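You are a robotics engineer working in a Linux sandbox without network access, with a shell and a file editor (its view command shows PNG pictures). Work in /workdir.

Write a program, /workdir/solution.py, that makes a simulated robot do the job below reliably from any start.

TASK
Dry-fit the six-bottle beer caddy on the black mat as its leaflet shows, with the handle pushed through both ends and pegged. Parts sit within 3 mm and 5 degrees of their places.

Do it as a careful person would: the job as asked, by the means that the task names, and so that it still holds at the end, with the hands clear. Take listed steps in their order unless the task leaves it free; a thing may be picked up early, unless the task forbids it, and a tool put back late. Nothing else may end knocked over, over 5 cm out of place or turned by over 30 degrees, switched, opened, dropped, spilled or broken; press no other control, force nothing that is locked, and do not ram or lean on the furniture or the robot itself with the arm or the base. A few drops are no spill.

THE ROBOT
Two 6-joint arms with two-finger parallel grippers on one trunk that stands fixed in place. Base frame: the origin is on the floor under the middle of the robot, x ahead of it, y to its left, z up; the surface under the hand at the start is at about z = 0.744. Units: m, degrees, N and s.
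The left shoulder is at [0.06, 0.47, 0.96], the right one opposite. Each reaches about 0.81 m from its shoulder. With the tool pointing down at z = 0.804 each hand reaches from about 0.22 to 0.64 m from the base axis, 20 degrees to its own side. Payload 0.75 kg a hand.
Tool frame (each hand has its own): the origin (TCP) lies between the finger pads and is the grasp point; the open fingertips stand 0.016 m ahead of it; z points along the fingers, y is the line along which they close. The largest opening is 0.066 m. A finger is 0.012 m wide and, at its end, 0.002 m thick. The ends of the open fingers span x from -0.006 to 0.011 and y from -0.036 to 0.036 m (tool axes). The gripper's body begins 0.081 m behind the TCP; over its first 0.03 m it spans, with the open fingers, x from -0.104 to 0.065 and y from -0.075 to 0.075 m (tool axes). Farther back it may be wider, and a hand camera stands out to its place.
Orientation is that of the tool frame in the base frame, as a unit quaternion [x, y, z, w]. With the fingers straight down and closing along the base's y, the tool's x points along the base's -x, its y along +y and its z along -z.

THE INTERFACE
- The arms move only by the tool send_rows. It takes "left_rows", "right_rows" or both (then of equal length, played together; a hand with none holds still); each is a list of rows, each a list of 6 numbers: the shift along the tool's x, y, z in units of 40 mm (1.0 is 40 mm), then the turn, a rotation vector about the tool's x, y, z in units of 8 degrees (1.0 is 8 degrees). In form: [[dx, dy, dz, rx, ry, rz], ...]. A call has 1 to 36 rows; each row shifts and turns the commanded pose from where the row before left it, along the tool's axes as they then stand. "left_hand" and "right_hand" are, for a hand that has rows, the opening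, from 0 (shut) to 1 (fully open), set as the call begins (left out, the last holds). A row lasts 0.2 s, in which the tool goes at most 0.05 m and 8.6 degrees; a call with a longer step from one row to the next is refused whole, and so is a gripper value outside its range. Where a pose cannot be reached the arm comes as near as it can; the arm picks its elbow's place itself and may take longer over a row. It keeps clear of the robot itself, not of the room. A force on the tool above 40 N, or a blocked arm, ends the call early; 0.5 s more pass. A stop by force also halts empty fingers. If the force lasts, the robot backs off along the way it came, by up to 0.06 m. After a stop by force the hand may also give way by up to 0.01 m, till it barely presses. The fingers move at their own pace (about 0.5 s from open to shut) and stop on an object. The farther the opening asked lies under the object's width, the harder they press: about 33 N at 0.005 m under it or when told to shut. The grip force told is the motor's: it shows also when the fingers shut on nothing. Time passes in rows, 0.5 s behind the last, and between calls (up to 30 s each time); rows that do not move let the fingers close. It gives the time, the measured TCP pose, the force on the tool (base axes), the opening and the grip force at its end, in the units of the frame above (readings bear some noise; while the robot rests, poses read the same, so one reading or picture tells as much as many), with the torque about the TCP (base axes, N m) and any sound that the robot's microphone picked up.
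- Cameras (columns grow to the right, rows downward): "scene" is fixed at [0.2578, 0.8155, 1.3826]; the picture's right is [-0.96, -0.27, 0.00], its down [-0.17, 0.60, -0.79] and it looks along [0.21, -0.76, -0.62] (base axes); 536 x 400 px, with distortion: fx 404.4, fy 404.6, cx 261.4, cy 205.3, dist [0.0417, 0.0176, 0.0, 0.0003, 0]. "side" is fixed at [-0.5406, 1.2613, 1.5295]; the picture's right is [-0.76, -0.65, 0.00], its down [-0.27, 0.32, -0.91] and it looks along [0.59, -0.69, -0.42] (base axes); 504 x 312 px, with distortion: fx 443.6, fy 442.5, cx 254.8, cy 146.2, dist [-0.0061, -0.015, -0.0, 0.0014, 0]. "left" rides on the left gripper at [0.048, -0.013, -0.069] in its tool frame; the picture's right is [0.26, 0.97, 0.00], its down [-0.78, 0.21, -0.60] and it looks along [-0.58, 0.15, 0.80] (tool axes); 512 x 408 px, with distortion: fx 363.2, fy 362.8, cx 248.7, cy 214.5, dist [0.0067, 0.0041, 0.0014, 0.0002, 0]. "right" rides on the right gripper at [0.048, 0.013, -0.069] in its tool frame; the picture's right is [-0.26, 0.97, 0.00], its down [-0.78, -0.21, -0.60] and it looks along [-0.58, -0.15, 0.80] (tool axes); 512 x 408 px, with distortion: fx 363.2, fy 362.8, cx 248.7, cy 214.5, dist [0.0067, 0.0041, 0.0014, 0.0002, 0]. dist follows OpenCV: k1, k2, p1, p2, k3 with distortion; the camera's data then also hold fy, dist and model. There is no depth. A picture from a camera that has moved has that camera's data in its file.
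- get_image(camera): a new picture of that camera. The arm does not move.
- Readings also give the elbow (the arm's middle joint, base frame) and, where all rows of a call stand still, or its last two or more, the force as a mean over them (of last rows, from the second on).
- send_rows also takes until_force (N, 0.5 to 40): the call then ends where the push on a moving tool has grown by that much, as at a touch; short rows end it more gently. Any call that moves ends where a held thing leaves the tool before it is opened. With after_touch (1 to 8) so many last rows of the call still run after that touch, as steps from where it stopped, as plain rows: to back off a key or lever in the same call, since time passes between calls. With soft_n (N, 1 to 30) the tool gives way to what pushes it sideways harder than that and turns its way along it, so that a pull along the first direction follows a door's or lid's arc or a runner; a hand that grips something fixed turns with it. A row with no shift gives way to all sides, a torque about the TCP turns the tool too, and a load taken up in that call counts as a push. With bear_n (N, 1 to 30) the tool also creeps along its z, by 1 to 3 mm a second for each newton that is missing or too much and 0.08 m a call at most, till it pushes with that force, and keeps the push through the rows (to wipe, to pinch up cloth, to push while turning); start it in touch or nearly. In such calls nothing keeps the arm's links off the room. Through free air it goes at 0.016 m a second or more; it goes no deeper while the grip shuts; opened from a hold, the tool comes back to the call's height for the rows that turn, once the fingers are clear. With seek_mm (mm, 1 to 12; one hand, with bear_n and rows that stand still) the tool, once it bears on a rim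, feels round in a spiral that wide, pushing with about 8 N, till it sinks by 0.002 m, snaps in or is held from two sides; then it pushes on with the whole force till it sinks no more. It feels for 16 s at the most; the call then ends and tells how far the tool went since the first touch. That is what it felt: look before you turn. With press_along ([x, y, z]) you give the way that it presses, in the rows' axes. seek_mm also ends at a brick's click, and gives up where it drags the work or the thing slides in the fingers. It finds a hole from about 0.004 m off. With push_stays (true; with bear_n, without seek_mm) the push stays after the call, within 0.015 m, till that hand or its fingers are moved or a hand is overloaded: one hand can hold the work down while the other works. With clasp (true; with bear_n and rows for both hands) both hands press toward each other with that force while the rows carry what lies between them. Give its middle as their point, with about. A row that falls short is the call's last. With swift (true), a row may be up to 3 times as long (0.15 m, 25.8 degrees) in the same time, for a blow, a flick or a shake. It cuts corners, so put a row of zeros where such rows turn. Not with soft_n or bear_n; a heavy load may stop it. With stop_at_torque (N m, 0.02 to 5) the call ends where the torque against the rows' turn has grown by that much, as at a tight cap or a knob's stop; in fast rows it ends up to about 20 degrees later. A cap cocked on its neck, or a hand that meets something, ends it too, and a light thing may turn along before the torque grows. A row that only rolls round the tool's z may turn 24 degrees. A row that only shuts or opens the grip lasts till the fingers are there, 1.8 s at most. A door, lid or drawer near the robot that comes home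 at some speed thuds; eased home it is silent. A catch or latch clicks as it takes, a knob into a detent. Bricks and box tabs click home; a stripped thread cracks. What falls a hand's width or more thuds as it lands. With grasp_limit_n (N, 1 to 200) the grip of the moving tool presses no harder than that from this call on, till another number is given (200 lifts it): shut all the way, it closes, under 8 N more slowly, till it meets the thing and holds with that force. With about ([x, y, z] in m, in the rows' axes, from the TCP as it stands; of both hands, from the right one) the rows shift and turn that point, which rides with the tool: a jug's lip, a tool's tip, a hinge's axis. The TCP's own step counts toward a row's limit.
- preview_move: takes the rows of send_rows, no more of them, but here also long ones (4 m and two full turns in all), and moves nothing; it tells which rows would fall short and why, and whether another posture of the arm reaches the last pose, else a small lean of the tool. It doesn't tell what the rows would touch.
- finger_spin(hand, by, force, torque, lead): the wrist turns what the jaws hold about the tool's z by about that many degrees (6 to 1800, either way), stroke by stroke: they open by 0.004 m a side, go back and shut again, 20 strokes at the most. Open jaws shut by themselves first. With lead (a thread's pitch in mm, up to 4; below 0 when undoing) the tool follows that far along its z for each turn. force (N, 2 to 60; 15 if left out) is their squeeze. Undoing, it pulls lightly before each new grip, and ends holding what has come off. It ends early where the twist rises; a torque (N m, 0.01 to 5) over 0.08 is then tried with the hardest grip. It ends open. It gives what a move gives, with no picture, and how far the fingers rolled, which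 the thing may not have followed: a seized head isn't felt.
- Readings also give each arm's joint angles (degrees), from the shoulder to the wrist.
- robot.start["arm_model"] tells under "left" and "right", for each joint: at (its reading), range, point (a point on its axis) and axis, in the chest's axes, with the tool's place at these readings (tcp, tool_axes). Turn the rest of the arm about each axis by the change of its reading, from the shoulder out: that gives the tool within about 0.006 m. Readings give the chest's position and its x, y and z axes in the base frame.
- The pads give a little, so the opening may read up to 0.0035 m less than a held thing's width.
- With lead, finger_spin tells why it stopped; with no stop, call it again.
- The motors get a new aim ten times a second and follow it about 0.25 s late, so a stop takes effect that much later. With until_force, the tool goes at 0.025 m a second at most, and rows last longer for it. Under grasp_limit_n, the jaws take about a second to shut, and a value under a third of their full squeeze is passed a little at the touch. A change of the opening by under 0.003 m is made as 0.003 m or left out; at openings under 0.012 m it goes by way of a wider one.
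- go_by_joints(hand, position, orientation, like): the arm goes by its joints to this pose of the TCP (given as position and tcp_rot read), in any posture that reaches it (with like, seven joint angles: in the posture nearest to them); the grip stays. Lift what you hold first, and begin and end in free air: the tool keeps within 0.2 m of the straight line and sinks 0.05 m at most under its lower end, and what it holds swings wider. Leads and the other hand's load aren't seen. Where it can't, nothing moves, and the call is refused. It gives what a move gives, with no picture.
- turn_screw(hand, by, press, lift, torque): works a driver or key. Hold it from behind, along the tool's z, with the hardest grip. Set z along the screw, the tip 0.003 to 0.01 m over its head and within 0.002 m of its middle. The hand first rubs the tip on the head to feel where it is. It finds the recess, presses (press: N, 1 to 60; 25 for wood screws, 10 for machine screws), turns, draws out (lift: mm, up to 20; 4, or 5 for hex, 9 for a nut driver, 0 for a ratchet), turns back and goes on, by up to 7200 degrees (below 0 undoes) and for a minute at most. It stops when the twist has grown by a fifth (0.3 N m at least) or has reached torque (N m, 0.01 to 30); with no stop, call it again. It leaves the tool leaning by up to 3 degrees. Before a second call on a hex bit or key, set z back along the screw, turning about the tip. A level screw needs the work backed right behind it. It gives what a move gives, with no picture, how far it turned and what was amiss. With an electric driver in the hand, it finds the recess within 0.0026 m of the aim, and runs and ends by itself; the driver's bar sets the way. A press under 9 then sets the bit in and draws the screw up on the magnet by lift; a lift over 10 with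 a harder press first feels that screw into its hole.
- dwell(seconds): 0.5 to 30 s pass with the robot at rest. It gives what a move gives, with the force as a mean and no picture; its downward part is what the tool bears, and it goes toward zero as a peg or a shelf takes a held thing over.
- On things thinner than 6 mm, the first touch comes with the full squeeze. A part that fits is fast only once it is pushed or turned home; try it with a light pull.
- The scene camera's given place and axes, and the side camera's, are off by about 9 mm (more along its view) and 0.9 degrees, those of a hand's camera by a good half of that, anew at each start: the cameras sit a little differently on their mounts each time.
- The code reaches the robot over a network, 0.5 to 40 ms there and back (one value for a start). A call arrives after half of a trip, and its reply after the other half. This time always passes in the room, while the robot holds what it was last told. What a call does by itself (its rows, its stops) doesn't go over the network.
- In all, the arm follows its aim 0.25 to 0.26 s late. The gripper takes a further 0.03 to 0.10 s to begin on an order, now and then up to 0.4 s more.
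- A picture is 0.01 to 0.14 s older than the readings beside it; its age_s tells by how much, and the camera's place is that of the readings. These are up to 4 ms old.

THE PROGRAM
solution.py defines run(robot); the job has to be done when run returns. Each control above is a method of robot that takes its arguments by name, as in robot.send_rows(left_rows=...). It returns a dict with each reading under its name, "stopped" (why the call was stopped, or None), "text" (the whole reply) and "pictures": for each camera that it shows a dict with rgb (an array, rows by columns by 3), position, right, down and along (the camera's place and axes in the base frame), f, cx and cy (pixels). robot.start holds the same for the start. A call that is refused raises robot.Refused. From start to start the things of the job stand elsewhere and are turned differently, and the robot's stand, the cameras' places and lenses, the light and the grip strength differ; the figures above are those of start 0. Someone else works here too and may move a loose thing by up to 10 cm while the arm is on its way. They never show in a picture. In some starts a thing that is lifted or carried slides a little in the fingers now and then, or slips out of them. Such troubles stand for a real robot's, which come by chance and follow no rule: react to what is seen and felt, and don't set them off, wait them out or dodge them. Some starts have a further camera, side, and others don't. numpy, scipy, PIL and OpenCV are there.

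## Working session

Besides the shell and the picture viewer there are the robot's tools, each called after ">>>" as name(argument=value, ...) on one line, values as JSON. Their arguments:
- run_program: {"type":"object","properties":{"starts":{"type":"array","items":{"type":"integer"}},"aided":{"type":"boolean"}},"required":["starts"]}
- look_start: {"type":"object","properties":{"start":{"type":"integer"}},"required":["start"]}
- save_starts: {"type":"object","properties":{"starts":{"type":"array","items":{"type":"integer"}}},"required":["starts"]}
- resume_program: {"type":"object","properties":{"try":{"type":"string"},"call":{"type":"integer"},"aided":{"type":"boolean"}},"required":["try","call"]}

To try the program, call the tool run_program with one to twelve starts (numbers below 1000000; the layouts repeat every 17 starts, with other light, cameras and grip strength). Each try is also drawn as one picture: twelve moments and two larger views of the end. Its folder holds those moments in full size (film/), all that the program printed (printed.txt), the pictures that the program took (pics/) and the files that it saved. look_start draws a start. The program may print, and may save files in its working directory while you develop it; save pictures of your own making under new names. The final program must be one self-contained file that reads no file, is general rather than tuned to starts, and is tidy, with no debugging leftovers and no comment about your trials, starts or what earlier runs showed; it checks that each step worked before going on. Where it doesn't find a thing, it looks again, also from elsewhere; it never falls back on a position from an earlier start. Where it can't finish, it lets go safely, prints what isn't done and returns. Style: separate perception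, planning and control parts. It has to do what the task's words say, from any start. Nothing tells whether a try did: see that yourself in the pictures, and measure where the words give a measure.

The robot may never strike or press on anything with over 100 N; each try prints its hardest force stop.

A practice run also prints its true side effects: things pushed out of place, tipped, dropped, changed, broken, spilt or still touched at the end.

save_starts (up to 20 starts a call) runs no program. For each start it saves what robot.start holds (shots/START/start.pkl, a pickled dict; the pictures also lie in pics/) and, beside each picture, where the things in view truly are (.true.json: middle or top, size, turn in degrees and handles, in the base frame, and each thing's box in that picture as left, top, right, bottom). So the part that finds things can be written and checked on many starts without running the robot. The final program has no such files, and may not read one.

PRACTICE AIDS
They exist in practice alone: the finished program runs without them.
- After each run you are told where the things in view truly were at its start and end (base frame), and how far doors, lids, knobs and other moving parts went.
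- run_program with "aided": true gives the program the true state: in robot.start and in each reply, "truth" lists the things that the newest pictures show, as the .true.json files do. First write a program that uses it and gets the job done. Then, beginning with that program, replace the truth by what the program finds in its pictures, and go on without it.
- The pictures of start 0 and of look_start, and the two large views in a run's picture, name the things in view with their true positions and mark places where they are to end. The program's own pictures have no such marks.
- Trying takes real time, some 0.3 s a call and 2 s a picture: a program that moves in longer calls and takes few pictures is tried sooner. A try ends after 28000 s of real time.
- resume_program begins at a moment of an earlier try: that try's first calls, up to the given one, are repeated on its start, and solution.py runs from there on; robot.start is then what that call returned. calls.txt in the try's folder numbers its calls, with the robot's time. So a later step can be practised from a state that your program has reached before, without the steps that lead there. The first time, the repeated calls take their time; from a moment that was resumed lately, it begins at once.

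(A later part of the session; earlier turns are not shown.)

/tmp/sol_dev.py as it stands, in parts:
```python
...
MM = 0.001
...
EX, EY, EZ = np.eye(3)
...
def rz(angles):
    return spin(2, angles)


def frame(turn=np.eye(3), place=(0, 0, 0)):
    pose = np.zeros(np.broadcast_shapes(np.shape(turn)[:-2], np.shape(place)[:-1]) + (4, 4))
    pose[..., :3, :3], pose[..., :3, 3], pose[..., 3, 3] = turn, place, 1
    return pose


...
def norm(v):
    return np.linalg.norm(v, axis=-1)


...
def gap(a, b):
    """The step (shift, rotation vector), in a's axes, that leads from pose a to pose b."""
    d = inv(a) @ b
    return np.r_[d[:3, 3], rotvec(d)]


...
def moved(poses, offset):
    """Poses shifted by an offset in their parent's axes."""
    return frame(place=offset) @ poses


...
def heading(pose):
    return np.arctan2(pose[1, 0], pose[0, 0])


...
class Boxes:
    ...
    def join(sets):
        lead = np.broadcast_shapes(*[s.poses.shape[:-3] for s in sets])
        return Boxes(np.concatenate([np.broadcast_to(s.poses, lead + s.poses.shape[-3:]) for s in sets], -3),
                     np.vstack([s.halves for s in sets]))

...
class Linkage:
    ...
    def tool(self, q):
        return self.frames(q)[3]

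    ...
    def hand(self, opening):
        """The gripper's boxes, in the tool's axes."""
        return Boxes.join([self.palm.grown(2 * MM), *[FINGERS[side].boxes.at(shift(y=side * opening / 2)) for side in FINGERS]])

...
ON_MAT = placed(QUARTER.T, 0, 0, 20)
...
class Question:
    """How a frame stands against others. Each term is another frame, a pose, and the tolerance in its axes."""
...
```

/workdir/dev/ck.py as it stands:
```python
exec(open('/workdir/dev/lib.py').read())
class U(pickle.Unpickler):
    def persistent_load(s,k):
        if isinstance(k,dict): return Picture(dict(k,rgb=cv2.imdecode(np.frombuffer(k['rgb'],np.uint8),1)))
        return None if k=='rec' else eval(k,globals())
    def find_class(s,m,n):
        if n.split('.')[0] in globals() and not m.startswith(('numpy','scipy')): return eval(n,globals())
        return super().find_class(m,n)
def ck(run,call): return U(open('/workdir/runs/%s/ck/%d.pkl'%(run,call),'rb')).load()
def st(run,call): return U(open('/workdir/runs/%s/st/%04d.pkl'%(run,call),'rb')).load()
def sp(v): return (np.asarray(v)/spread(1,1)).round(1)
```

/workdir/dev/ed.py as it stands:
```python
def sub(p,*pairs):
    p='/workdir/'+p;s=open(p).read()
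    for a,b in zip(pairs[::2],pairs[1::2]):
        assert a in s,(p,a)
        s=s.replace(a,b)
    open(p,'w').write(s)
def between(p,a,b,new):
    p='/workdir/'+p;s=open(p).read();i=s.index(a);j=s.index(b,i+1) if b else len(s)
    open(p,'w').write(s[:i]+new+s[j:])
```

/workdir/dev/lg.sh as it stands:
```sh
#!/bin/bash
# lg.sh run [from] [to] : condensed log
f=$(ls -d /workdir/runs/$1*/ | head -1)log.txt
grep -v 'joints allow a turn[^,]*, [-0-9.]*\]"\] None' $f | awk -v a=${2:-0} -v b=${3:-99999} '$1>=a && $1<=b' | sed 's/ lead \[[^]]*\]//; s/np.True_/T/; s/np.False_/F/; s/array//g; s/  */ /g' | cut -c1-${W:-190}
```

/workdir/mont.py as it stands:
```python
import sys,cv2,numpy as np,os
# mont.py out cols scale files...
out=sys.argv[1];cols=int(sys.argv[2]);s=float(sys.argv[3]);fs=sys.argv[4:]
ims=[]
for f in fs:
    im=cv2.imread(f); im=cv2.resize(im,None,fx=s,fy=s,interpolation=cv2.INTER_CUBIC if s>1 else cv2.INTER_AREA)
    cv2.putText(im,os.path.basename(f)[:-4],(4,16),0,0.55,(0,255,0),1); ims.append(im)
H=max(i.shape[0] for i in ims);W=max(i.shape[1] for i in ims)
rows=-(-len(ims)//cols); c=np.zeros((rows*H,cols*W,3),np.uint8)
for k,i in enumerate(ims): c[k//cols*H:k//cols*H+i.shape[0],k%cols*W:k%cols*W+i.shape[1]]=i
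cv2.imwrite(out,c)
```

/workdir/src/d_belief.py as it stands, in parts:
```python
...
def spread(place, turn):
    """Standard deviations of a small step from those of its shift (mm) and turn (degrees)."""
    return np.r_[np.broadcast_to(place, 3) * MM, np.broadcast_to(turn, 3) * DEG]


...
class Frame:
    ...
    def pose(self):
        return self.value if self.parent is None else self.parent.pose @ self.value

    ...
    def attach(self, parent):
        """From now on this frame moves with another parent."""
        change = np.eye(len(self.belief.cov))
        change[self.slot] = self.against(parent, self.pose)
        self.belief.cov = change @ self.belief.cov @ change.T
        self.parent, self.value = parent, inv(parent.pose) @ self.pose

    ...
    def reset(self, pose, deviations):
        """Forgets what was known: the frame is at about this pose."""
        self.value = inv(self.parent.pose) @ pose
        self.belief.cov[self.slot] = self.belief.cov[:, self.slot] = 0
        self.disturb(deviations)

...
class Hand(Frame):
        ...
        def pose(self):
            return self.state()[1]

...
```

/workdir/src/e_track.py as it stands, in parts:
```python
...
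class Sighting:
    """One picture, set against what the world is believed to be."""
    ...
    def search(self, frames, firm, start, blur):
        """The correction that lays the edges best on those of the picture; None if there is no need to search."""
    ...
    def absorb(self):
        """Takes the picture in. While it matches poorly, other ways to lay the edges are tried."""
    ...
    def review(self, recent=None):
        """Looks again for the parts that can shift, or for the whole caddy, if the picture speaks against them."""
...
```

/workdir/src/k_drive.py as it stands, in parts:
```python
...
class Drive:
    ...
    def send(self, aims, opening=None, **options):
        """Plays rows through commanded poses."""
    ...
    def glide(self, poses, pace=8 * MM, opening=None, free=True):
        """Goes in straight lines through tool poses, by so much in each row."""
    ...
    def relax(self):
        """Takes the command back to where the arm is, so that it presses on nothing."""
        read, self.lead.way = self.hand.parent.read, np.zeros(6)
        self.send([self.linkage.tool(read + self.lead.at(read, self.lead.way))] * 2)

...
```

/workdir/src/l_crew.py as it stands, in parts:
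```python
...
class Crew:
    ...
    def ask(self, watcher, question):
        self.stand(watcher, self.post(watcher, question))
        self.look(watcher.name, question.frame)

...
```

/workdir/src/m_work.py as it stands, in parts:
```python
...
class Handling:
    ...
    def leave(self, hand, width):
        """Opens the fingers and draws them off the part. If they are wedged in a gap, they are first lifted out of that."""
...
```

```bash
cd /workdir; W=200 dev/lg.sh 062_start198 88 146 | grep -vE "settle|best|travel" | head -60
```

```text
 88 88 glide -> right err [ 1.9 -0.5 3.5] 0.7 F [ 2. 0. -9.] w 11.2
 88 88 plan -> [('right', 1.0)]
 88 88 fit end_panel0 fitting 0.0 right c[ 2. 0. 191.] tilt 38 head -4 q[ 36. 21. 89. -34. 45. 59.] cost 1.0
 89 89 line_up 
 91 92 look -> left floor0 1110/0.65 end_panel0 1426/0.65 long_divider0 87/0.67 top_rail0 188/0.56 | inhand [-4. -0.1 2. -0.8 0.2 0.5]
 92 93 glide -> right err [ 0.5 -1. 0.9] 0.5 F [-11. -10. -5.] w 11.2
 93 94 look -> left floor0 839/0.61 end_panel0 1595/0.62 end_panel1 468/0.58 long_divider0 119/0.67 top_rail0 188/0.53 | inhand [-3.9 -0.1 2. -0.7 0.1 0.5]
 95 95 line_up -> doubt 0.54
 95 95 stroke 
 97 101 glide -> right err [ 2.1 3.8 10.3] 1.3 F [-10. -8. 3.] w 11.2
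 98 102 look -> left floor0 707/0.59 end_panel0 1601/0.64 end_panel1 538/0.59 long_divider0 97/0.67 top_rail0 191/0.56 | inhand [-4.1 -0.1 2.2 -1.1 -0.2 0.7]
 98 102 remainder -> 10.3 of 7.0 astray 6.1 off [ 4.7 2.5 10.6 -0.2 -1. 0.2]
 98 102 stroke -> False
 99 102 glide -> right err [ 0.5 0.8 -0.3] 0.3 F [14. 11. -4.] w 11.2
 99 102 line_up 
 100 103 look -> left floor0 866/0.64 end_panel0 1592/0.63 end_panel1 433/0.57 long_divider0 97/0.67 top_rail0 191/0.55 | inhand [-4.1 -0.1 2.2 -1. -0.1 0.5]
 101 104 glide -> right err [0.4 0.5 2.3] 0.2 F [12. 10. -2.] w 11.2
 101 104 line_up -> doubt 0.39
 101 104 stroke 
 104 111 glide -> right err [ 0.4 3. 10.6] 1.5 F [-8. -5. 6.] w 11.2
 105 112 look -> left floor0 716/0.56 end_panel0 1607/0.63 end_panel1 530/0.58 long_divider0 87/0.71 top_rail0 191/0.58 | inhand [-4.3 -0.1 2.4 -1.2 -0.4 0.8]
 105 112 remainder -> 10.4 of 7.0 astray 4.8 off [ 2.9 2.6 10.7 0.1 -1. 0.7]
 105 112 stroke -> False
 106 113 glide -> right err [ 0.9 1.3 -3. ] 0.4 F [ 6. 4. -7.] w 11.2
 106 113 line_up 
 107 114 look -> left floor0 864/0.60 end_panel0 1630/0.64 end_panel1 447/0.59 long_divider0 87/0.70 top_rail0 192/0.55 | inhand [-4.3 -0.1 2.4 -1.1 -0.3 0.8]
 108 115 glide -> right err [-0.5 -1.6 -2.6] 0.4 F [12. 8. -1.] w 11.2
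 110 116 look -> left floor0 854/0.59 end_panel0 1606/0.64 end_panel1 447/0.57 long_divider0 87/0.74 top_rail0 192/0.59 | inhand [-4.5 -0.1 2.4 -1.1 -0.3 0.7]
 110 116 line_up -> doubt 0.26
 110 116 stroke 
 113 124 glide -> right err [-0. 3.3 10.4] 1.3 F [-11. -9. 2.] w 11.2
 114 125 look -> left floor0 704/0.55 end_panel0 1574/0.62 end_panel1 532/0.56 long_divider0 87/0.74 top_rail0 183/0.54 | inhand [-4.6 -0.1 2.6 -1.1 -0.5 0.9]
 114 125 remainder -> 10.4 of 7.0 astray 4.8 off [ 2.6 2.9 10.7 0.2 -0.9 0.7]
 114 125 stroke -> False
 115 126 glide -> right err [ 0.6 0.7 -0.5] 0.4 F [ 3. 3. -8.] w 11.2
 115 126 line_up 
 116 127 look -> left floor0 874/0.60 end_panel0 1639/0.67 end_panel1 415/0.54 long_divider0 87/0.76 top_rail0 183/0.54 | inhand [-4.7 -0.1 2.7 -1.1 -0.4 0.8]
 117 128 glide -> right err [0.6 1. 3.2] 0.5 F [ 9. 6. -3.] w 11.2
 122 130 look -> left floor0 887/0.60 end_panel0 1621/0.67 end_panel1 415/0.56 long_divider0 87/0.77 top_rail0 183/0.52 | inhand [-4.7 -0.1 2.7 -1.1 -0.4 0.8]
 122 130 line_up -> doubt 0.26
 122 130 stroke 
 125 139 glide -> right err [ 0.9 4.1 10.5] 1.7 F [-7. -3. 7.] w 11.2
 126 140 look -> left floor0 704/0.55 end_panel0 1599/0.62 end_panel1 532/0.54 long_divider0 87/0.68 top_rail0 183/0.56 | inhand [-4.8 -0.1 3.1 -1.2 -0.9 1. ]
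 126 140 remainder -> 10.8 of 7.0 astray 5.8 off [ 2.5 4.1 11.2 0.2 -0.8 1.1]
 126 140 stroke -> False
 127 141 glide -> right err [ 1.7 -1.2 -0. ] 0.6 F [12. 8. -6.] w 11.2
 127 141 back_out 
 128 142 glide -> right err [-0.1 0. -4.3] 0.5 F [14. 11. -2.] w 11.2
 128 142 fit TROUBLE the end panel does not go in
 128 142 recover 
 129 143 look -> right end_panel0 1433/0.54 | inhand [-5.8 0.1 2.4 -0.5 -1.7 0.3]
 129 143 plan -> [('right', 1.1)]
 129 143 fit end_panel0 fitting 0.0 right c[ 6. 0. 192.] tilt 39 head -3 q[ 36. 21. 89. -35. 43. 60.] cost 1.1
 131 143 line_up 
 132 145 look -> left floor0 1150/0.65 end_panel0 1414/0.63 end_panel1 140/0.50 top_rail0 183/0.53 | inhand [-5.5 0.1 2.5 -0.6 -0.9 0.4]
 133 145 glide -> right err [ 0.8 -0.2 1.9] 0.4 F [-11. -9. -4.] w 11.2
 134 146 look -> left floor0 876/0.60 end_panel0 1638/0.65 end_panel1 426/0.55 long_divider0 87/0.71 top_rail0 183/0.54 | inhand [-5.5 0.1 2.5 -0.6 -0.9 0.4]
 135 147 line_up -> doubt 0.28
 135 147 stroke 
 137 152 glide -> right err [ 1.5 4.1 10.4] 1.4 F [-10. -8. 4.] w 11.2
```

```bash
cd /workdir; grep -E "fit -> |END floor" runs/061_start201/log.txt | sed 's/  */ /g; s/array//g' | sed -E "s/fit -> .*'floor', //" | cut -c1-80 | tr '\n' ';'; echo; ls runs/062_start198/ov | sed -n 20,45p | tr '\n' ' '; cat dev/zoom.py | head -20; W=200 dev/lg.sh 062_start198 138 146 | grep -vE "best|travel"
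```

```text
 84 226 ([-7.8, -0.4, -1.1, -0. , 0.4, 4.2])); 122 273 ([-8.2, 0.6, -0.3, -0.1, 0.2, 4.3])); 171 315 ([-8.6, 0.8, -0.2, 0. , 0.2, 4.4])); 213 354 ([-8.7, 0.3, -0.1, 0.1, 0.1, 4.4])); 256 396 ([-8.6, 0.6, 0.2, 0.2, 0.1, 4.4])); 297 439 ([-8.6, 0.8, 0.2, 0.2, 0.1, 4.3])); 338 490 ([-8.5, 0.7, 0.3, 0.2, 0.1, 4.5])); 389 536 ([-8.5, 1.6, 0.3, 0.2, 0.1, 4.4])); 411 562 ([-8.6, 0.7, 0.3, 0.2, 0.1, 4.6])); 453 608 ([-8.3, 0.6, 0.3, 0.2, 0.1, 4.4])); 476 646 ([-8.5, 0.4, 0.4, 0.3, 0.1, 4.5])); 526 702 ([-8.4, 0.5, 0.4, 0.3, 0.1, 4.4])); 559 744 ([-8.7, 0.8, 0.4, 0.3, 0.1, 4.5])); 605 804 ([-8.9, 0.6, 0.4, 0.3, 0.1, 4.3])); 655 892 ([-8.2, 0. , -0.7, 0.1, -0. , 4.4])); 693 941 ([-9.1, 1.4, -0.6, -0.2, -0.4, 4.1])); 723 976 ([-8.7, 0.6, 0.4, 0.2, -0.1, 4.5])); 729 982 END floor0 [-8.6 0.5 0.5 0.3 -0.1 4.5] trust [3. 3.];
0083_right.jpg 0085_regain.jpg 0085_right.jpg 0091_left.jpg 0093_left.jpg 0098_left.jpg 0100_left.jpg 0105_left.jpg 0107_left.jpg 0110_left.jpg 0114_left.jpg 0116_left.jpg 0122_left.jpg 0126_left.jpg 0129_right.jpg 0132_left.jpg 0134_left.jpg 0138_left.jpg 0140_left.jpg 0145_left.jpg 0148_left.jpg 0151_left.jpg 0154_right.jpg 0156_regain.jpg 0156_right.jpg 0163_left.jpg import sys,cv2,numpy as np
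out,cols,size=sys.argv[1],int(sys.argv[2]),int(sys.argv[3]);ims=[]
for a in sys.argv[4:]:
    f,x,y,r=a.split(':');x,y,r=int(x),int(y),int(r);im=cv2.copyMakeBorder(cv2.imread(f),r,r,r,r,0)
    c=cv2.resize(im[y:y+2*r,x:x+2*r],(size,size),interpolation=cv2.INTER_CUBIC);cv2.putText(c,f.split('/')[-1],(4,16),0,.5,(0,255,255),1);ims.append(c)
ims+=[0*ims[0]]*(-len(ims)%cols)
cv2.imwrite(out,np.vstack([np.hstack(ims[k:k+cols]) for k in range(0,len(ims),cols)]))
 138 153 look -> left floor0 717/0.55 end_panel0 1605/0.62 end_panel1 533/0.57 long_divider0 87/0.72 top_rail0 171/0.56 | inhand [-5.4 0.1 2.7 -0.7 -1.4 0.3]
 138 153 remainder -> 10.6 of 7.0 astray 6.5 off [ 3.8 4.1 11. 0.2 -0.8 0.5]
 138 153 stroke -> False
 139 154 glide -> right err [-0.7 -0.8 -4.2] 0.4 F [14. 11. -3.] w 11.2
 139 154 line_up 
 140 155 look -> left floor0 883/0.59 end_panel0 1617/0.66 end_panel1 415/0.58 long_divider0 87/0.77 top_rail0 171/0.56 | inhand [-5.4 0.1 2.7 -0.7 -1.4 0.3]
 141 156 glide -> right err [ 0. -0.9 0.9] 0.1 F [-12. -9. -4.] w 11.2
 141 156 settle [-0.2 1.1 -0.9 0. 0. 0.1]
 141 156 settle -> [-0.2 1.1 -0.9 0. 0. 0.1]
 141 156 line_up -> doubt 0.40
 141 156 stroke 
 144 163 glide -> right err [0.8 0.8 2.1] 0.5 F [-12. -8. 0.] w 11.2
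 145 164 look -> left floor0 821/0.53 end_panel0 1445/0.65 end_panel1 533/0.57 long_divider0 87/0.76 top_rail0 171/0.59 | inhand [-5.6 0. 3. -1.3 -1.7 0.5]
 145 164 remainder -> 2.4 of 7.0 astray 2.5 off [-0.2 -2.4 2.2 -0.9 0.1 0.1]
 145 164 stroke -> True
 145 164 stroke 
 146 165 glide -> right err [ 0.9 0.2 -3.2] 0.5 F [14. 10. -4.] w 11.2
```

```bash
cd /workdir; W=170 dev/lg.sh 061_start201 66 84 | grep -vE "best|settle \[" ; python3 mont.py v/a.jpg 2 1.3 runs/062_start198/ov/0110_left.jpg runs/062_start198/ov/0114_left.jpg runs/062_start198/ov/0140_left.jpg runs/062_start198/ov/0145_left.jpg
```

```text
 66 204 take -> [-1.5 -0. 0.6 -0. -0.3 -0. ]
 67 205 glide -> right err [-0.2 -0.9 2.4] 0.6 F [ 1. 1. -11.] w 11.5
 67 205 plan -> [('right', 1.3)]
 67 205 fit end_panel0 fitting 0.0 right c[ 0. 0. 158.] tilt 75 head 4 q[ 57. 49. 70. -94. 50. -65.] cost 1.3
 68 206 travel -> 4 corners q[ 57. 44. 68. -89. 50. -73.] right err [-2.3 2.4 2. ] 0.7 F [ -8. -14. 0.] w 11.5
 68 206 line_up 
 69 208 travel -> 2 corners q[ 21. 39. 70. 64. 54. 124.] left err [-1.5 0.2 -1.7] 0.4 F [-13. 5. 0.] w 66.1
 70 209 regain -> ('floor0', True)
 70 209 look -> left floor0 1526/0.64 end_panel0 789/0.76 long_divider0 161/0.32 top_rail0 621/0.47 top_rail1 449/0.46 handle0 188/0.75 | inhand [-1. -0.1 1.1 -0.3 0.5 -0
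 71 210 glide -> right err [-0.8 1.9 -1.4] 0.2 F [ -9. -16. 2.] w 11.5
 72 211 look -> left floor0 1178/0.63 end_panel0 1312/0.67 top_rail0 619/0.50 top_rail1 448/0.47 handle0 163/0.75 | inhand [-0.9 -0.2 1.5 -0.4 0.4 -0.4]
 74 212 settle -> [ 0.5 -0.4 1.3 0.3 0.1 -0.1]
 75 214 look -> left floor0 1173/0.63 end_panel0 1299/0.66 top_rail0 619/0.50 top_rail1 448/0.47 handle0 171/0.79 | inhand [-0.9 -0.2 1.5 -0.4 0.3 -0.4]
 75 214 settle -> [ 0.6 -0.5 1.2 0.3 0.2 -0.1]
 75 214 line_up -> doubt 0.31
 75 214 stroke 
 77 219 glide -> right err [ 0.2 -0.1 2.1] 0.6 F [-11. -16. 4.] w 11.5
 78 221 look -> left floor0 1098/0.62 end_panel0 1457/0.63 top_rail0 619/0.49 top_rail1 448/0.45 handle0 138/0.76 | inhand [-0.9 -0.2 1.5 -0.3 0.3 -0.1]
 78 221 remainder -> 2.0 of 7.0 astray 3.2 off [ 0.2 -3. 1.7 -0.9 -0.2 0.1]
 78 221 stroke -> True
 78 221 stroke 
 79 221 glide -> right err [ 0.1 -1.4 -5.2] 0.1 F [ 12. 19. -11.] w 11.5
 80 222 glide -> right err [-0.7 -1.6 2.4] 0.2 F [-4. -8. 3.] w 11.5
 81 224 look -> left floor0 1111/0.63 end_panel0 1533/0.60 top_rail0 619/0.46 top_rail1 448/0.44 handle0 155/0.77 | inhand [-0.8 -0.2 1.5 -0.6 0.2 -0.2]
 81 224 remainder -> 2.3 of 4.0 astray 1.1 off [-0.2 -1.1 2.3 0.2 -0.2 0. ]
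 81 224 stroke -> True
 82 224 grip -> right F [-0. -1. 2.] w 39.5
 83 225 glide -> right err [-1.7 0.5 -5.9] 0.5 F [10. 14. -8.] w 39.5
 84 226 look -> left floor0 1111/0.65 end_panel0 1613/0.63 long_divider0 93/0.47 top_rail0 620/0.50 top_rail1 448/0.48 handle0 163/0.78
 84 226 fit -> (([ 0. , -0.6, -0.5, -0.5, 0.2, 0.1]), 'floor', ([-7.8, -0.4, -1.1, -0. , 0.4, 4.2]))
 84 226 adopt -> ('end_panel0', T, ([ 0. , -0.6, -0.5, -0.5, 0.2, 0.1]))
 84 226 CHECKPOINT 3 end panel 84
 84 227 plan -> [('right', 0.0), ('left', 1.1)]
 84 227 take end_panel1 right c[ 0. 0. 130.] tilt 67 head 1 q[ 35. 18. 131. -132. 44. -25.] cost 0.0
```

View /workdir/v/a.jpg

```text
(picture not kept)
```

```bash
cd /workdir; ls runs/061_start201/ov | sed -n '/0044/,/0072/p' | tr '\n' ' '; python3 mont.py v/a.jpg 2 0.9 runs/061_start201/ov/0060_left.jpg runs/061_start201/ov/0062_right.jpg runs/061_start201/ov/0070_left.jpg runs/061_start201/ov/0044_left.jpg; python3 - <<'E'
exec(open('/workdir/dev/ck.py').read())
R='061_start201'
for f in sorted(glob.glob('/workdir/runs/%s/st/*.pkl'%R)):
    n=int(os.path.basename(f)[:4])
    if not 28<=n<=75: continue
    w,name,pic,recent=st(R,n)
    s=Sighting(w,name,pic);s.absorb();s.review(recent)
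    print(n,name,'floor',sp(gap(w.mat.pose@ON_MAT,w.floor.pose)),'base',(w.floor.pose[:3,3]/MM).round(1),'mat',(w.mat.pose[:3,3]/MM).round(1),s.evidence[w.floor].support[0].round(2),s.evidence[w.floor].amount[0].round(),s.evidence[w.mat].support[0].round(2),s.evidence[w.mat].amount[0].round())
E
```

```text
0044_left.jpg 0046_left.jpg 0048_left.jpg 0060_left.jpg 0062_right.jpg 0064_right.jpg 0070_left.jpg 0070_regain.jpg 0072_left.jpg 30 right floor [-0.2 -0.3  0.8  0.1 -0.  -0.1] base [549.3  98.9 760.7] mat [549.7  98.6 740. ] 0.71 1414.0 0.63 212.0
32 right floor [-0.2 -0.3  0.7  0.1  0.  -0.1] base [549.6  99.2 760.7] mat [549.9  99.  740.1] 0.68 1309.0 0.55 275.0
44 left floor [2.4 3.4 0.2 0.  0.  1.6] base [553.4  96.7 760.3] mat [550.   99.1 740.1] 0.71 1819.0 0.46 1156.0
46 left floor [2.5 3.4 0.3 0.  0.1 1.6] base [553.3  96.9 760.1] mat [549.9  99.3 739.8] 0.74 1263.0 0.71 201.0
48 left floor [2.5 3.4 0.3 0.1 0.1 1.6] base [553.4  96.9 760.2] mat [549.9  99.3 739.9] 0.7 1289.0 0.77 264.0
60 left floor [ 0.6 -2.   1.1  0.1  0.1  3.4] base [547.7  98.8 760.9] mat [549.8  99.4 739.8] 0.76 2197.0 0.67 450.0
62 right floor [ 0.7 -2.   1.4  0.1 -0.   3.5] base [546.4  97.5 760.9] mat [548.4  98.2 739.5] 0.51 114.0 0.0 0.0
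64 right floor [ 0.6 -2.   1.5  0.2 -0.1  3.5] base [546.5  97.9 761.1] mat [548.5  98.5 739.5] 0.66 41.0 0.0 0.0
70 left floor [-7.9 -1.  -0.8  0.   0.6  4.2] base [547.8 106.6 758.9] mat [549.   98.7 739.7] 0.64 1526.0 0.42 378.0
72 left floor [-7.6 -0.7 -1.   0.1  0.5  4.2] base [548.3 106.6 758.8] mat [549.2  99.  739.8] 0.63 1178.0 0.41 317.0
75 left floor [-7.5 -0.7 -1.1 -0.   0.5  4.2] base [548.4 106.5 758.7] mat [549.2  99.1 739.8] 0.63 1173.0 0.44 328.0
```

View /workdir/v/a.jpg

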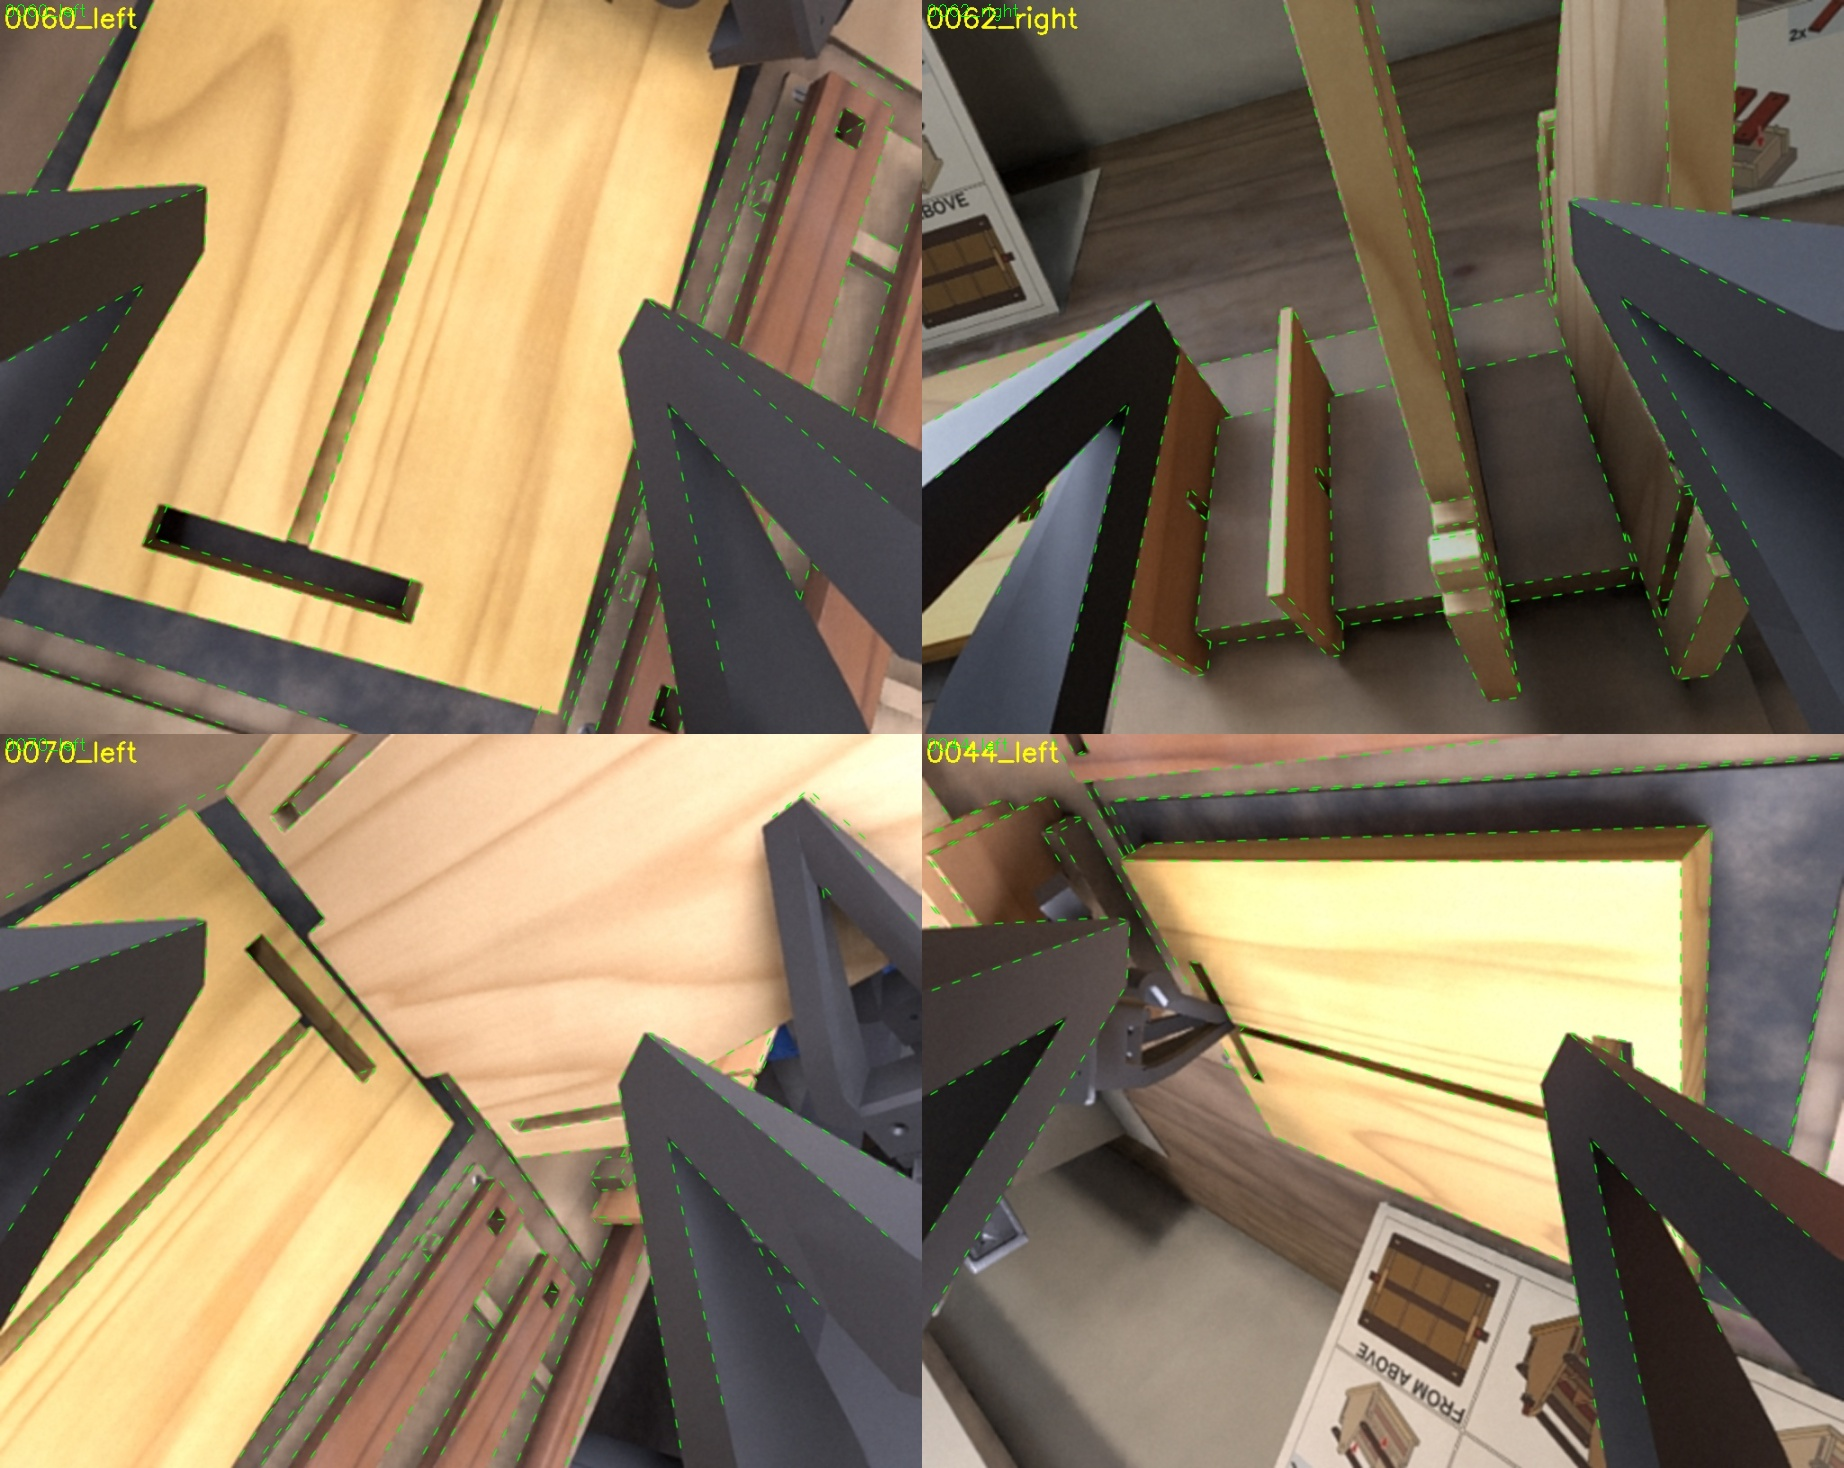

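```bash
cd /workdir; python3 - <<'E'
exec(open('dev/ed.py').read())
between('src/m_work.py','        drive.glide([moved(hand.pose, 5 * MM * EZ), moved(tool, 5 * MM * EZ)], 2 * MM, free=False)','        self.crew.ask(hand, Question(self.world, floor, (self.world.mat',
'''        try:
            drive.glide([moved(hand.pose, 5 * MM * EZ), moved(tool, 5 * MM * EZ)], 2 * MM, free=False)
            for _ in range(3):
                miss = (tool[:3, 3] - hand.pose[:3, 3]) * [1, 1, 0]
                if norm(miss) > 0.8 * MM:
                    drive.send([moved(drive.aim, miss * share) for share in (0.5, 1, 1)])
            drive.glide([tool], 2 * MM, free=False)
            drive.relax()
        finally:
            floor.attach(self.world.bench)
            floor.reset(frame(rz(heading(floor.pose)), (*floor.pose[:2, 3], height)), spread((2, 2, 0.3), (0.1, 0.1, 1)))
            self.leave(hand, hold.width)
''')
E
grep -n "CHECKPOINT [67] " runs/061_start196/log.txt; awk '/CHECKPOINT 6 /,/CHECKPOINT 7 /' runs/061_start196/log.txt | grep -E "remainder|TROUBLE|  fit |take |regain|adopt" | sed 's/  */ /g; s/array//g' | cut -c1-150
```

```text
347: 220   302 CHECKPOINT 6 short divider 220
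597: 365   456 CHECKPOINT 7 pale slat 365
 220 302 take short_divider1 right c[-57. 0. 61.] tilt 53 head -1 q[ 42. 24. 133. -120. 38. -25.] cost 0.1
 227 307 take -> [ 0.2 -0. 0.7 -0. 0.1 0. ]
 236 317 remainder -> 0.2 of 4.0 astray 0.3 off [ 0.3 -0.1 0.2 -0.3 -0.3 0.3]
 247 327 remainder -> 8.7 of 5.0 astray 1.3 off [ 0.7 1.3 8.7 0.3 -0.9 -1.2]
 256 340 remainder -> 10.9 of 5.0 astray 5.8 off [ 0.8 6. 10.9 1.2 -0.9 0.5]
 264 351 remainder -> 11.5 of 5.0 astray 4.9 off [ 0.9 4.9 11.5 0.6 -0.7 0.1]
 272 364 remainder -> 11.3 of 5.0 astray 4.9 off [ 0.8 5. 11.3 0.6 -1.1 -0.8]
 278 367 fit TROUBLE the short divider does not go in
 282 372 regain -> ('short_divider1', True)
 289 379 remainder -> -1.3 of 4.0 astray 1.0 off [ 0. -1. -1.3 -0.2 0.1 0.2]
 297 388 remainder -> 5.4 of 5.0 astray 1.5 off [ 0.6 1.5 5.4 0.5 -0.5 -0. ]
 313 403 remainder -> 7.0 of 5.0 astray 1.8 off [ 0.6 1.8 7. 0.8 -0.4 0. ]
 320 415 remainder -> 5.5 of 5.0 astray 1.5 off [ 0.6 1.6 5.5 0.8 -0.1 -0.7]
 333 429 remainder -> 10.8 of 5.0 astray 5.1 off [ 1. 5.2 10.8 0.6 -1.2 -0.4]
 339 433 fit TROUBLE the short divider does not go in
 343 437 regain -> ('short_divider1', True)
 351 443 remainder -> -0.9 of 4.0 astray 1.2 off [-0.5 -1.1 -0.9 -0.3 0.1 0.1]
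 357 451 remainder -> -2.1 of 5.0 astray 0.6 off [-0.4 -0.5 -2.1 -0.3 -0. 0.3]
 362 454 remainder -> 2.2 of 30.0 astray 0.6 off [ 0.4 0.9 2.2 0.5 -0.4 -0.2]
 365 456 adopt -> ('short_divider1', np.True_, ([ 0.1, 0.5, -0.3, 0.3, -0.1, -0.2]))
```

```bash
cd /workdir; cat > dev/t_seq.py <<'E'
import glob,re,os,sys,collections
cnt=collections.Counter()
for r in sorted(glob.glob('/workdir/runs/0*_start*')):
    R=os.path.basename(r)
    if R<sys.argv[1] or not os.path.exists(r+'/log.txt'): continue
    step=None;seq=collections.defaultdict(list);last=None
    for l in open(r+'/log.txt'):
        m=re.search(r'CHECKPOINT (\d+) ([a-z_ ]+)',l)
        if m: step=m.group(1)+' '+m.group(2)
        m=re.search(r'remainder -> (\S+) of (\S+) astray (\S+) off \[([^]]*)\]',l)
        if m: last=m
        m=re.search(r'stroke -> (True|False)',l)
        if m and last:
            k=(step.split(' ',1)[1],last.group(2));cnt[k+(m.group(1),)]+=1
            if m.group(1)=='False': seq[(step,last.group(2))].append('%s(%s)'%(last.group(1),','.join(last.group(4).split()[:3])))
    for k,v in seq.items():
        if len(v)>=3: print(R[:12],k,' '.join(v[:8]))
ks=sorted({k[:2] for k in cnt})
print([(k[0].strip(),k[1],cnt[k+('True',)],cnt[k+('False',)]) for k in ks])
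E
python3 dev/t_seq.py 047 | cut -c1-250; python3 dev/t_seq.py 047 | tail -1
```

```text
047_start159 ('3 end panel ', '4.0') 6.4(1.4,-1.2,6.4) 7.1(0.7,-0.7,7.1) 6.3(1.3,-1.7,6.4) 6.5(1.6,-2.5,6.6)
047_start171 ('7 pale slat ', '7.5') 10.4(-1.7,-2.3,7.3) 10.2(-1.9,-2.,8.8) 10.2(-2.7,-2.4,7.5)
047_start174 ('3 end panel ', '4.0') 7.4(1.6,-0.8,7.5) 6.9(1.9,-0.9,6.9) 6.8(0.9,-0.8,6.9)
047_start175 ('3 end panel ', '4.0') 6.9(1.4,-1.3,6.9) 5.4(0.9,0.6,5.4) 6.7(1.8,-2.9,6.9) 5.4(1.,0.7,5.4) 7.6(1.4,-2.1,7.7)
047_start178 ('2 end panel ', '4.0') 5.8(0.9,3.,5.7) 4.1(0.7,-0.3,4.2) 5.8(0.9,2.3,5.7)
047_start178 ('5 short divider ', '5.0') 8.3(1.9,1.8,8.3) 8.3(1.3,3.7,8.3) 8.8(0.9,2.6,8.8)
052_start179 ('3 end panel ', '4.0') 5.8(1.4,-2.6,5.9) 5.7(3.3,-1.2,5.8) 5.8(1.1,-2.5,5.9) 4.0(1.4,1.6,3.9) 6.0(1.4,-1.6,6.) 6.0(1.1,-2.1,6.2) 5.7(2.1,-1.1,5.8) 5.7(1.5,-1.7,5.8)
052_start183 ('3 end panel ', '4.0') 6.8(1.1,-1.7,6.9) 6.9(1.2,-2.3,7.) 4.3(0.4,0.6,4.3) 5.7(0.9,0.5,5.7)
055_start179 ('3 end panel ', '4.0') 16.0(-0.9,1.2,16.) 15.1(-2.,2.2,15.1) 15.1(-1.5,2.6,15.1)
056_start183 ('2 end panel ', '7.5') 10.5(-1.4,-5.8,10.) 10.7(-1.9,-5.5,10.1) 10.8(-2.5,-4.4,10.3) 11.2(-2.9,-4.3,10.7) 10.3(-1.7,-4.3,9.9) 10.7(-2.1,-4.2,10.2) 10.8(-2.7,-5.5,10.1) 10.7(-3.1,-4.8,10.1)
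056_start186 ('2 end panel ', '7.5') 10.5(-1.8,-3.3,10.1) 11.1(-1.2,-6.4,10.4) 11.0(-1.6,-5.5,10.4) 11.0(-2.1,-4.8,10.5) 10.5(-1.8,-3.2,10.1) 10.9(-2.6,-2.2,10.6) 11.2(-3.5,-1.1,10.9) 11.6(-4.,-0.9,11.4)
056_start186 ('3 end panel ', '7.5') 12.1(-1.1,5.,11.6) 12.3(-1.2,5.8,11.7) 11.9(-1.7,4.5,11.4) 13.0(-2.5,5.4,12.2) 12.6(-1.4,5.4,12.) 11.3(-1.7,5.2,10.8) 11.1(-1.7,4.2,10.6)
056_start188 ('2 end panel ', '7.5') 10.9(-1.,-4.5,10.5) 10.7(-1.7,-4.5,10.2) 11.2(-2.,-6.,10.6) 11.4(-2.3,-4.6,10.9)
058_start191 ('8 pale slat ', '4.0') 8.1(-0.5,-0.7,6.3) 6.9(1.1,1.,4.8) 4.2(-1.5,1.3,3.8) 7.2(0.7,0.5,5.2) 4.3(-2.1,1.2,3.9) 4.2(-0.2,2.5,4.1) 5.7(-1.1,0.3,5.7) 5.6(-0.4,0.7,5.6)
058_start191 ('10 red slat ', '4.0') 26.9(1.3,1.5,25.8) 25.8(-0.3,2.6,24.9) 26.0(0.,2.4,24.9) 26.6(-0.,2.3,25.3) 26.4(-0.2,1.8,25.6) 26.5(0.2,2.2,25.4) 26.8(0.2,2.3,25.4) 26.4(-0.6,2.,25.4)
058_start193 ('13 top rail ', '3.5') 4.4(-0.5,0.2,4.1) 7.5(-3.,0.2,6.) 8.2(-0.3,0.3,6.3) 7.8(-0.7,0.5,6.2)
061_start196 ('6 short divider ', '5.0') 8.7(0.7,1.3,8.7) 10.9(0.8,6.,10.9) 11.5(0.9,4.9,11.5) 11.3(0.8,5.,11.3) 5.4(0.6,1.5,5.4) 7.0(0.6,1.8,7.) 5.5(0.6,1.6,5.5) 10.8(1.,5.2,10.8)
061_start198 ('5 short divider ', '5.0') 7.9(-0.5,-0.7,7.9) 6.0(-0.7,-0.1,6.) 10.4(-4.2,-0.9,10.4) 17.2(-9.9,0.5,17.2)
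062_start198 ('2 end panel ', '7.0') 10.3(4.7,2.5,10.6) 10.4(2.9,2.6,10.7) 10.4(2.6,2.9,10.7) 10.8(2.5,4.1,11.2) 10.6(3.8,4.1,11.)
[('centre', '2.5', 5, 0), ('end panel', '4.0', 123, 47), ('end panel', '5.5', 1, 1), ('end panel', '7.0', 48, 13), ('end panel', '7.5', 12, 38), ('end panel', '8.5', 19, 3), ('handle', '2.5', 21, 0), ('handle', '5.0', 21, 0), ('handle', '6.0', 64, 1)
[('centre', '2.5', 5, 0), ('end panel', '4.0', 123, 47), ('end panel', '5.5', 1, 1), ('end panel', '7.0', 48, 13), ('end panel', '7.5', 12, 38), ('end panel', '8.5', 19, 3), ('handle', '2.5', 21, 0), ('handle', '5.0', 21, 0), ('handle', '6.0', 64, 1), ('handle', '6.6', 2, 0), ('handle', '6.9', 1, 0), ('handle', '7.0', 2, 0), ('handle', '7.1', 2, 0), ('handle', '7.3', 4, 0), ('handle', '7.4', 1, 0), ('handle', '7.5', 2, 0), ('handle', '7.6', 2, 0), ('handle', '7.7', 4, 0), ('handle', '7.8', 3, 0), ('handle', '7.9', 7, 1), ('handle', '8.0', 2, 0), ('handle', '8.1', 3, 0), ('handle', '8.2', 3, 0), ('handle', '8.4', 4, 0), ('handle', '8.5', 1, 0), ('handle', '8.6', 1, 1), ('handle', '9.0', 43, 1), ('long divider', '5.0', 49, 1), ('pale slat', '4.0', 35, 9), ('pale slat', '7.5', 103, 12), ('peg', '3.0', 42, 0), ('peg', '4.0', 42, 0), ('peg', '5.0', 42, 1), ('red slat', '4.0', 21, 10), ('red slat', '7.5', 55, 4), ('short divider', '30.0', 49, 0), ('short divider', '4.0', 52, 3), ('short divider', '5.0', 49, 23), ('top rail', '3.5', 42, 4), ('top rail', '5.0', 43, 4), ('top rail', '5.5', 46, 1)]
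```

```bash
cd /workdir; grep -n "remainder\|'stroke'\|\"stroke\"" dev/trace.py | cut -c1-420; grep -n "def moved" -A6 src/a_math.py; cat src/l_crew.py
```

```text
65:wrap(Handling,'stroke',lambda H,f,s:'',lambda H,r,f,s:r)
66:wrap(Handling,'remainder',None,lambda H,r,f,s:'%.1f of %.1f astray %.1f off %s'%(r[0]/MM,s.slack/MM,r[1]/MM,sp(gap(f.seat(s.mate)@s.path[-1],H.part.pose))))
113:def moved(poses, offset):
114-    """Poses shifted by an offset in their parent's axes."""
115-    return frame(place=offset) @ poses
116-
117-
118-def grid(*values):
119-    """Every combination of the values, as one flat array for each."""


# ---------------------------------------------------------------- control: both arms and the cameras

class Crew:
    """Takes pictures and moves the arms, keeping each out of the other's way."""

    RESTS = np.array([20, -22, 108, 0, 80, 20]) * DEG

    def __init__(self, robot, world):
        self.robot, self.world = robot, world
        self.drives = {hand: Drive(robot, world, hand) for hand in world.hands.values()}

    def look(self, name, recent=None):
        sighting = Sighting(self.world, name, Picture(self.robot.get_image(camera=name)["pictures"][name]))
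        sighting.absorb()
        if name in HANDS:
            sighting.review(recent)
        return sighting

    def space(self, hand, opening=None, others=None):
        part = self.world.held(hand)
        return Space(self.world, hand, opening, part and (part, part.value), others=others)

    def sweep(self, hand, tools, opening=None):
        """The room that an arm and its load take in some tool poses."""
        part = self.world.held(hand)
        return ([Space.arm_of(hand, q, opening) for q in hand.linkage.joints(tools)]
                + ([part.shape.boxes.at(tool @ part.value).grown(8 * MM) for tool in tools] if part else []))

    def rest(self, hand):
        if norm(hand.q - self.RESTS) > 0.1:
            space = self.space(hand)
            self.drives[hand].travel(space, space.route(hand.q, self.RESTS))

    def go(self, hand, q, opening=None, further=()):
        """Brings an arm to joint angles. The other, if it is idle, first makes room for that and for further tool poses."""
        other = self.world.other(hand)
        room = self.sweep(hand, np.array([hand.linkage.tool(q), *further]), opening)
        if not self.world.held(other) and Space.arm_of(other).clearance(Boxes.join(room), 0.02) < 0.01:
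            self.rest(other)
        space = self.space(hand, opening and max(opening, hand.opening))
        try:
            corners = space.explore(hand.q, q, space.SAFE, 150)
        except NoWay:
            if not self.world.held(other):
                self.rest(other)
            space = self.space(hand, opening and max(opening, hand.opening))
            corners = space.route(hand.q, q)
        self.drives[hand].travel(space, corners, opening)

    def watching_opening(self, watcher):
        return watcher.opening if self.world.held(watcher) else FULL_OPEN

    def post(self, watcher, question, others=(), used=()):
        """The posture from which an arm answers a question best, clear of further boxes."""
        opening, watcher.opening = watcher.opening, self.watching_opening(watcher)
        try:
            space = self.space(watcher, others=[Space.arm_of(self.world.other(watcher)), *others])
            return Lookout(self.world, watcher, used).best(space, question)[0]
        finally:
            watcher.opening = opening

    def stand(self, watcher, q):
        if norm(watcher.q - q) > DEG or watcher.opening < self.watching_opening(watcher) - 5 * MM:
            self.go(watcher, q, None if self.world.held(watcher) else FULL_OPEN)

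    def ask(self, watcher, question):
        self.stand(watcher, self.post(watcher, question))
        self.look(watcher.name, question.frame)

    def inspect(self, part, used=()):
        """Looks closely, with an idle hand, at where a part is thought to be."""
        at = part.pose @ frame(place=part.shape.middle)
        for watcher in sorted(self.world.idle(), key=lambda hand: norm(hand.linkage.shoulder - at[:3, 3])):
            with suppress(NoWay):
                with doubting(self.world, part):
                    q = self.post(watcher, Question(self.world, part, (part.parent, at, spread(1, np.inf))), used=used)
                self.stand(watcher, q)
                return self.look(watcher.name, part)
        raise NoWay(f"the {part.kind.name} cannot be looked at")


class Search:
    """Makes sure that the loose parts are where they are thought to be, and finds those that are not."""

    def __init__(self, crew, sightings=()):
        self.crew, self.world, self.sightings = crew, crew.world, list(sightings)

    def check(self, part):
        used = []
        while not part.lost and abs(part.sureness) < 1 and len(used) < 3:
            part.trust = np.maximum(part.trust, 0)
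            self.sightings.append(self.crew.inspect(part, used))
            used.append(self.world.cameras[self.sightings[-1].name].pose[:3, 3])
        if part.trust[0] < 1 or part.sureness < 0:
            self.world.lose(part)
        else:
            part.trust = np.maximum(part.trust, 1)

    def sweep(self, unseen):
        views = [(*Lookout(self.world, hand).widest(self.crew.space(hand, FULL_OPEN), unseen), hand) for hand in self.world.idle()]
        _, q, hand = max(views, key=lambda view: view[0])
        self.crew.stand(hand, q)
        return self.crew.look(hand.name)

    def confirm(self, part, pose, trust):
        """Supposes that a lost part is at a pose, and tells whether close looks bear that out."""
        part.reset(pose, spread(1.5, 3 if part.kind is PEG else 1))
        part.lost, part.trust[:] = False, (trust, 0)
        for place in self.world.vacant(part.kind):
            if part.may_slide and self.world.adopt(part, place):  # there the joints tell how it lies along its length
                break
        try:
            self.check(part)
        except NoWay:
            self.world.lose(part)
        if not self.world.possible(part, 5 * MM + self.world.slack(part)):
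            self.world.lose(part)
        return not part.lost

    def hunt(self, part):
        """Follows the best guess until two cameras from different sides bear it out. Tells whether the part is found."""
        if all(sighting.name in HANDS for sighting in self.sightings):
            self.sightings += [self.crew.look(name) for name in self.world.cameras if name not in HANDS]
        near, small = part.pose[:3, 3], part.kind is PEG
        unseen, struck, refuted, used, best = Unseen(self.world, near), 0, [], [], (0, 0, None)
        for _ in range(14):
            for sighting in self.sightings[struck:]:
                unseen.strike(sighting)
                sighting.picture.shed()
            struck = len(self.sightings)
            pose, score, witnesses, deniers = Finder(self.world, self.sightings, refuted, None if small else near).guess(part)
            sights = unit(np.reshape(witnesses, (-1, 3)) - pose[:3, 3])
            if norm(pose[:3, 3] - part.pose[:3, 3]) > 0.03:
                used = []
            if deniers < 2 and np.min(sights @ sights.T, initial=1) < np.cos(15 * DEG):
                if self.confirm(part, pose, small):
                    return True
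            elif deniers < 2 and score > 20 and len(used) < 3:
                best = max(best, (len(witnesses), score, pose), key=lambda guess: guess[:2])
                part.reset(pose, spread(3, 3))
                with suppress(NoWay):
                    self.sightings.append(self.crew.inspect(part, used + witnesses))
                    used.append(self.world.cameras[self.sightings[-1].name].pose[:3, 3])
                    continue
            refuted += [pose[:3, 3]] if score > 20 else []
            self.sightings.append(self.sweep(unseen))
        return best[0] > 0 and self.confirm(part, best[2], small)

    def seek(self, part):
        """A part that has slipped has most likely fallen into the lowest place under it, or back to where it rested."""
        last, rest, part.rest, middle = part.pose, part.rest, None, part.shape.middle
        seats = [self.world.floor.pose @ place for place in self.world.vacant(part.kind)]
        guesses = [seat for seat in seats if norm((apply(seat, middle) - apply(last, middle))[:2]) < 25 * MM][:1]
        guesses += [] if rest is None else [self.world.bench.pose @ rest]
        if not any(self.confirm(part, pose, 0) for pose in guesses):
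            part.reset(last, spread(3, 3))
            if not self.hunt(part):
                part.reset(last, spread(3, 3))
        part.sought = part.lost

    def run(self, parts):
        self.world.searching = True
        try:
            for part in parts:
                self.check(part)
            for part in sorted(parts, key=lambda each: -each.shape.radius):
                if part.lost:
                    self.seek(part)
        finally:
            self.world.searching = False
```

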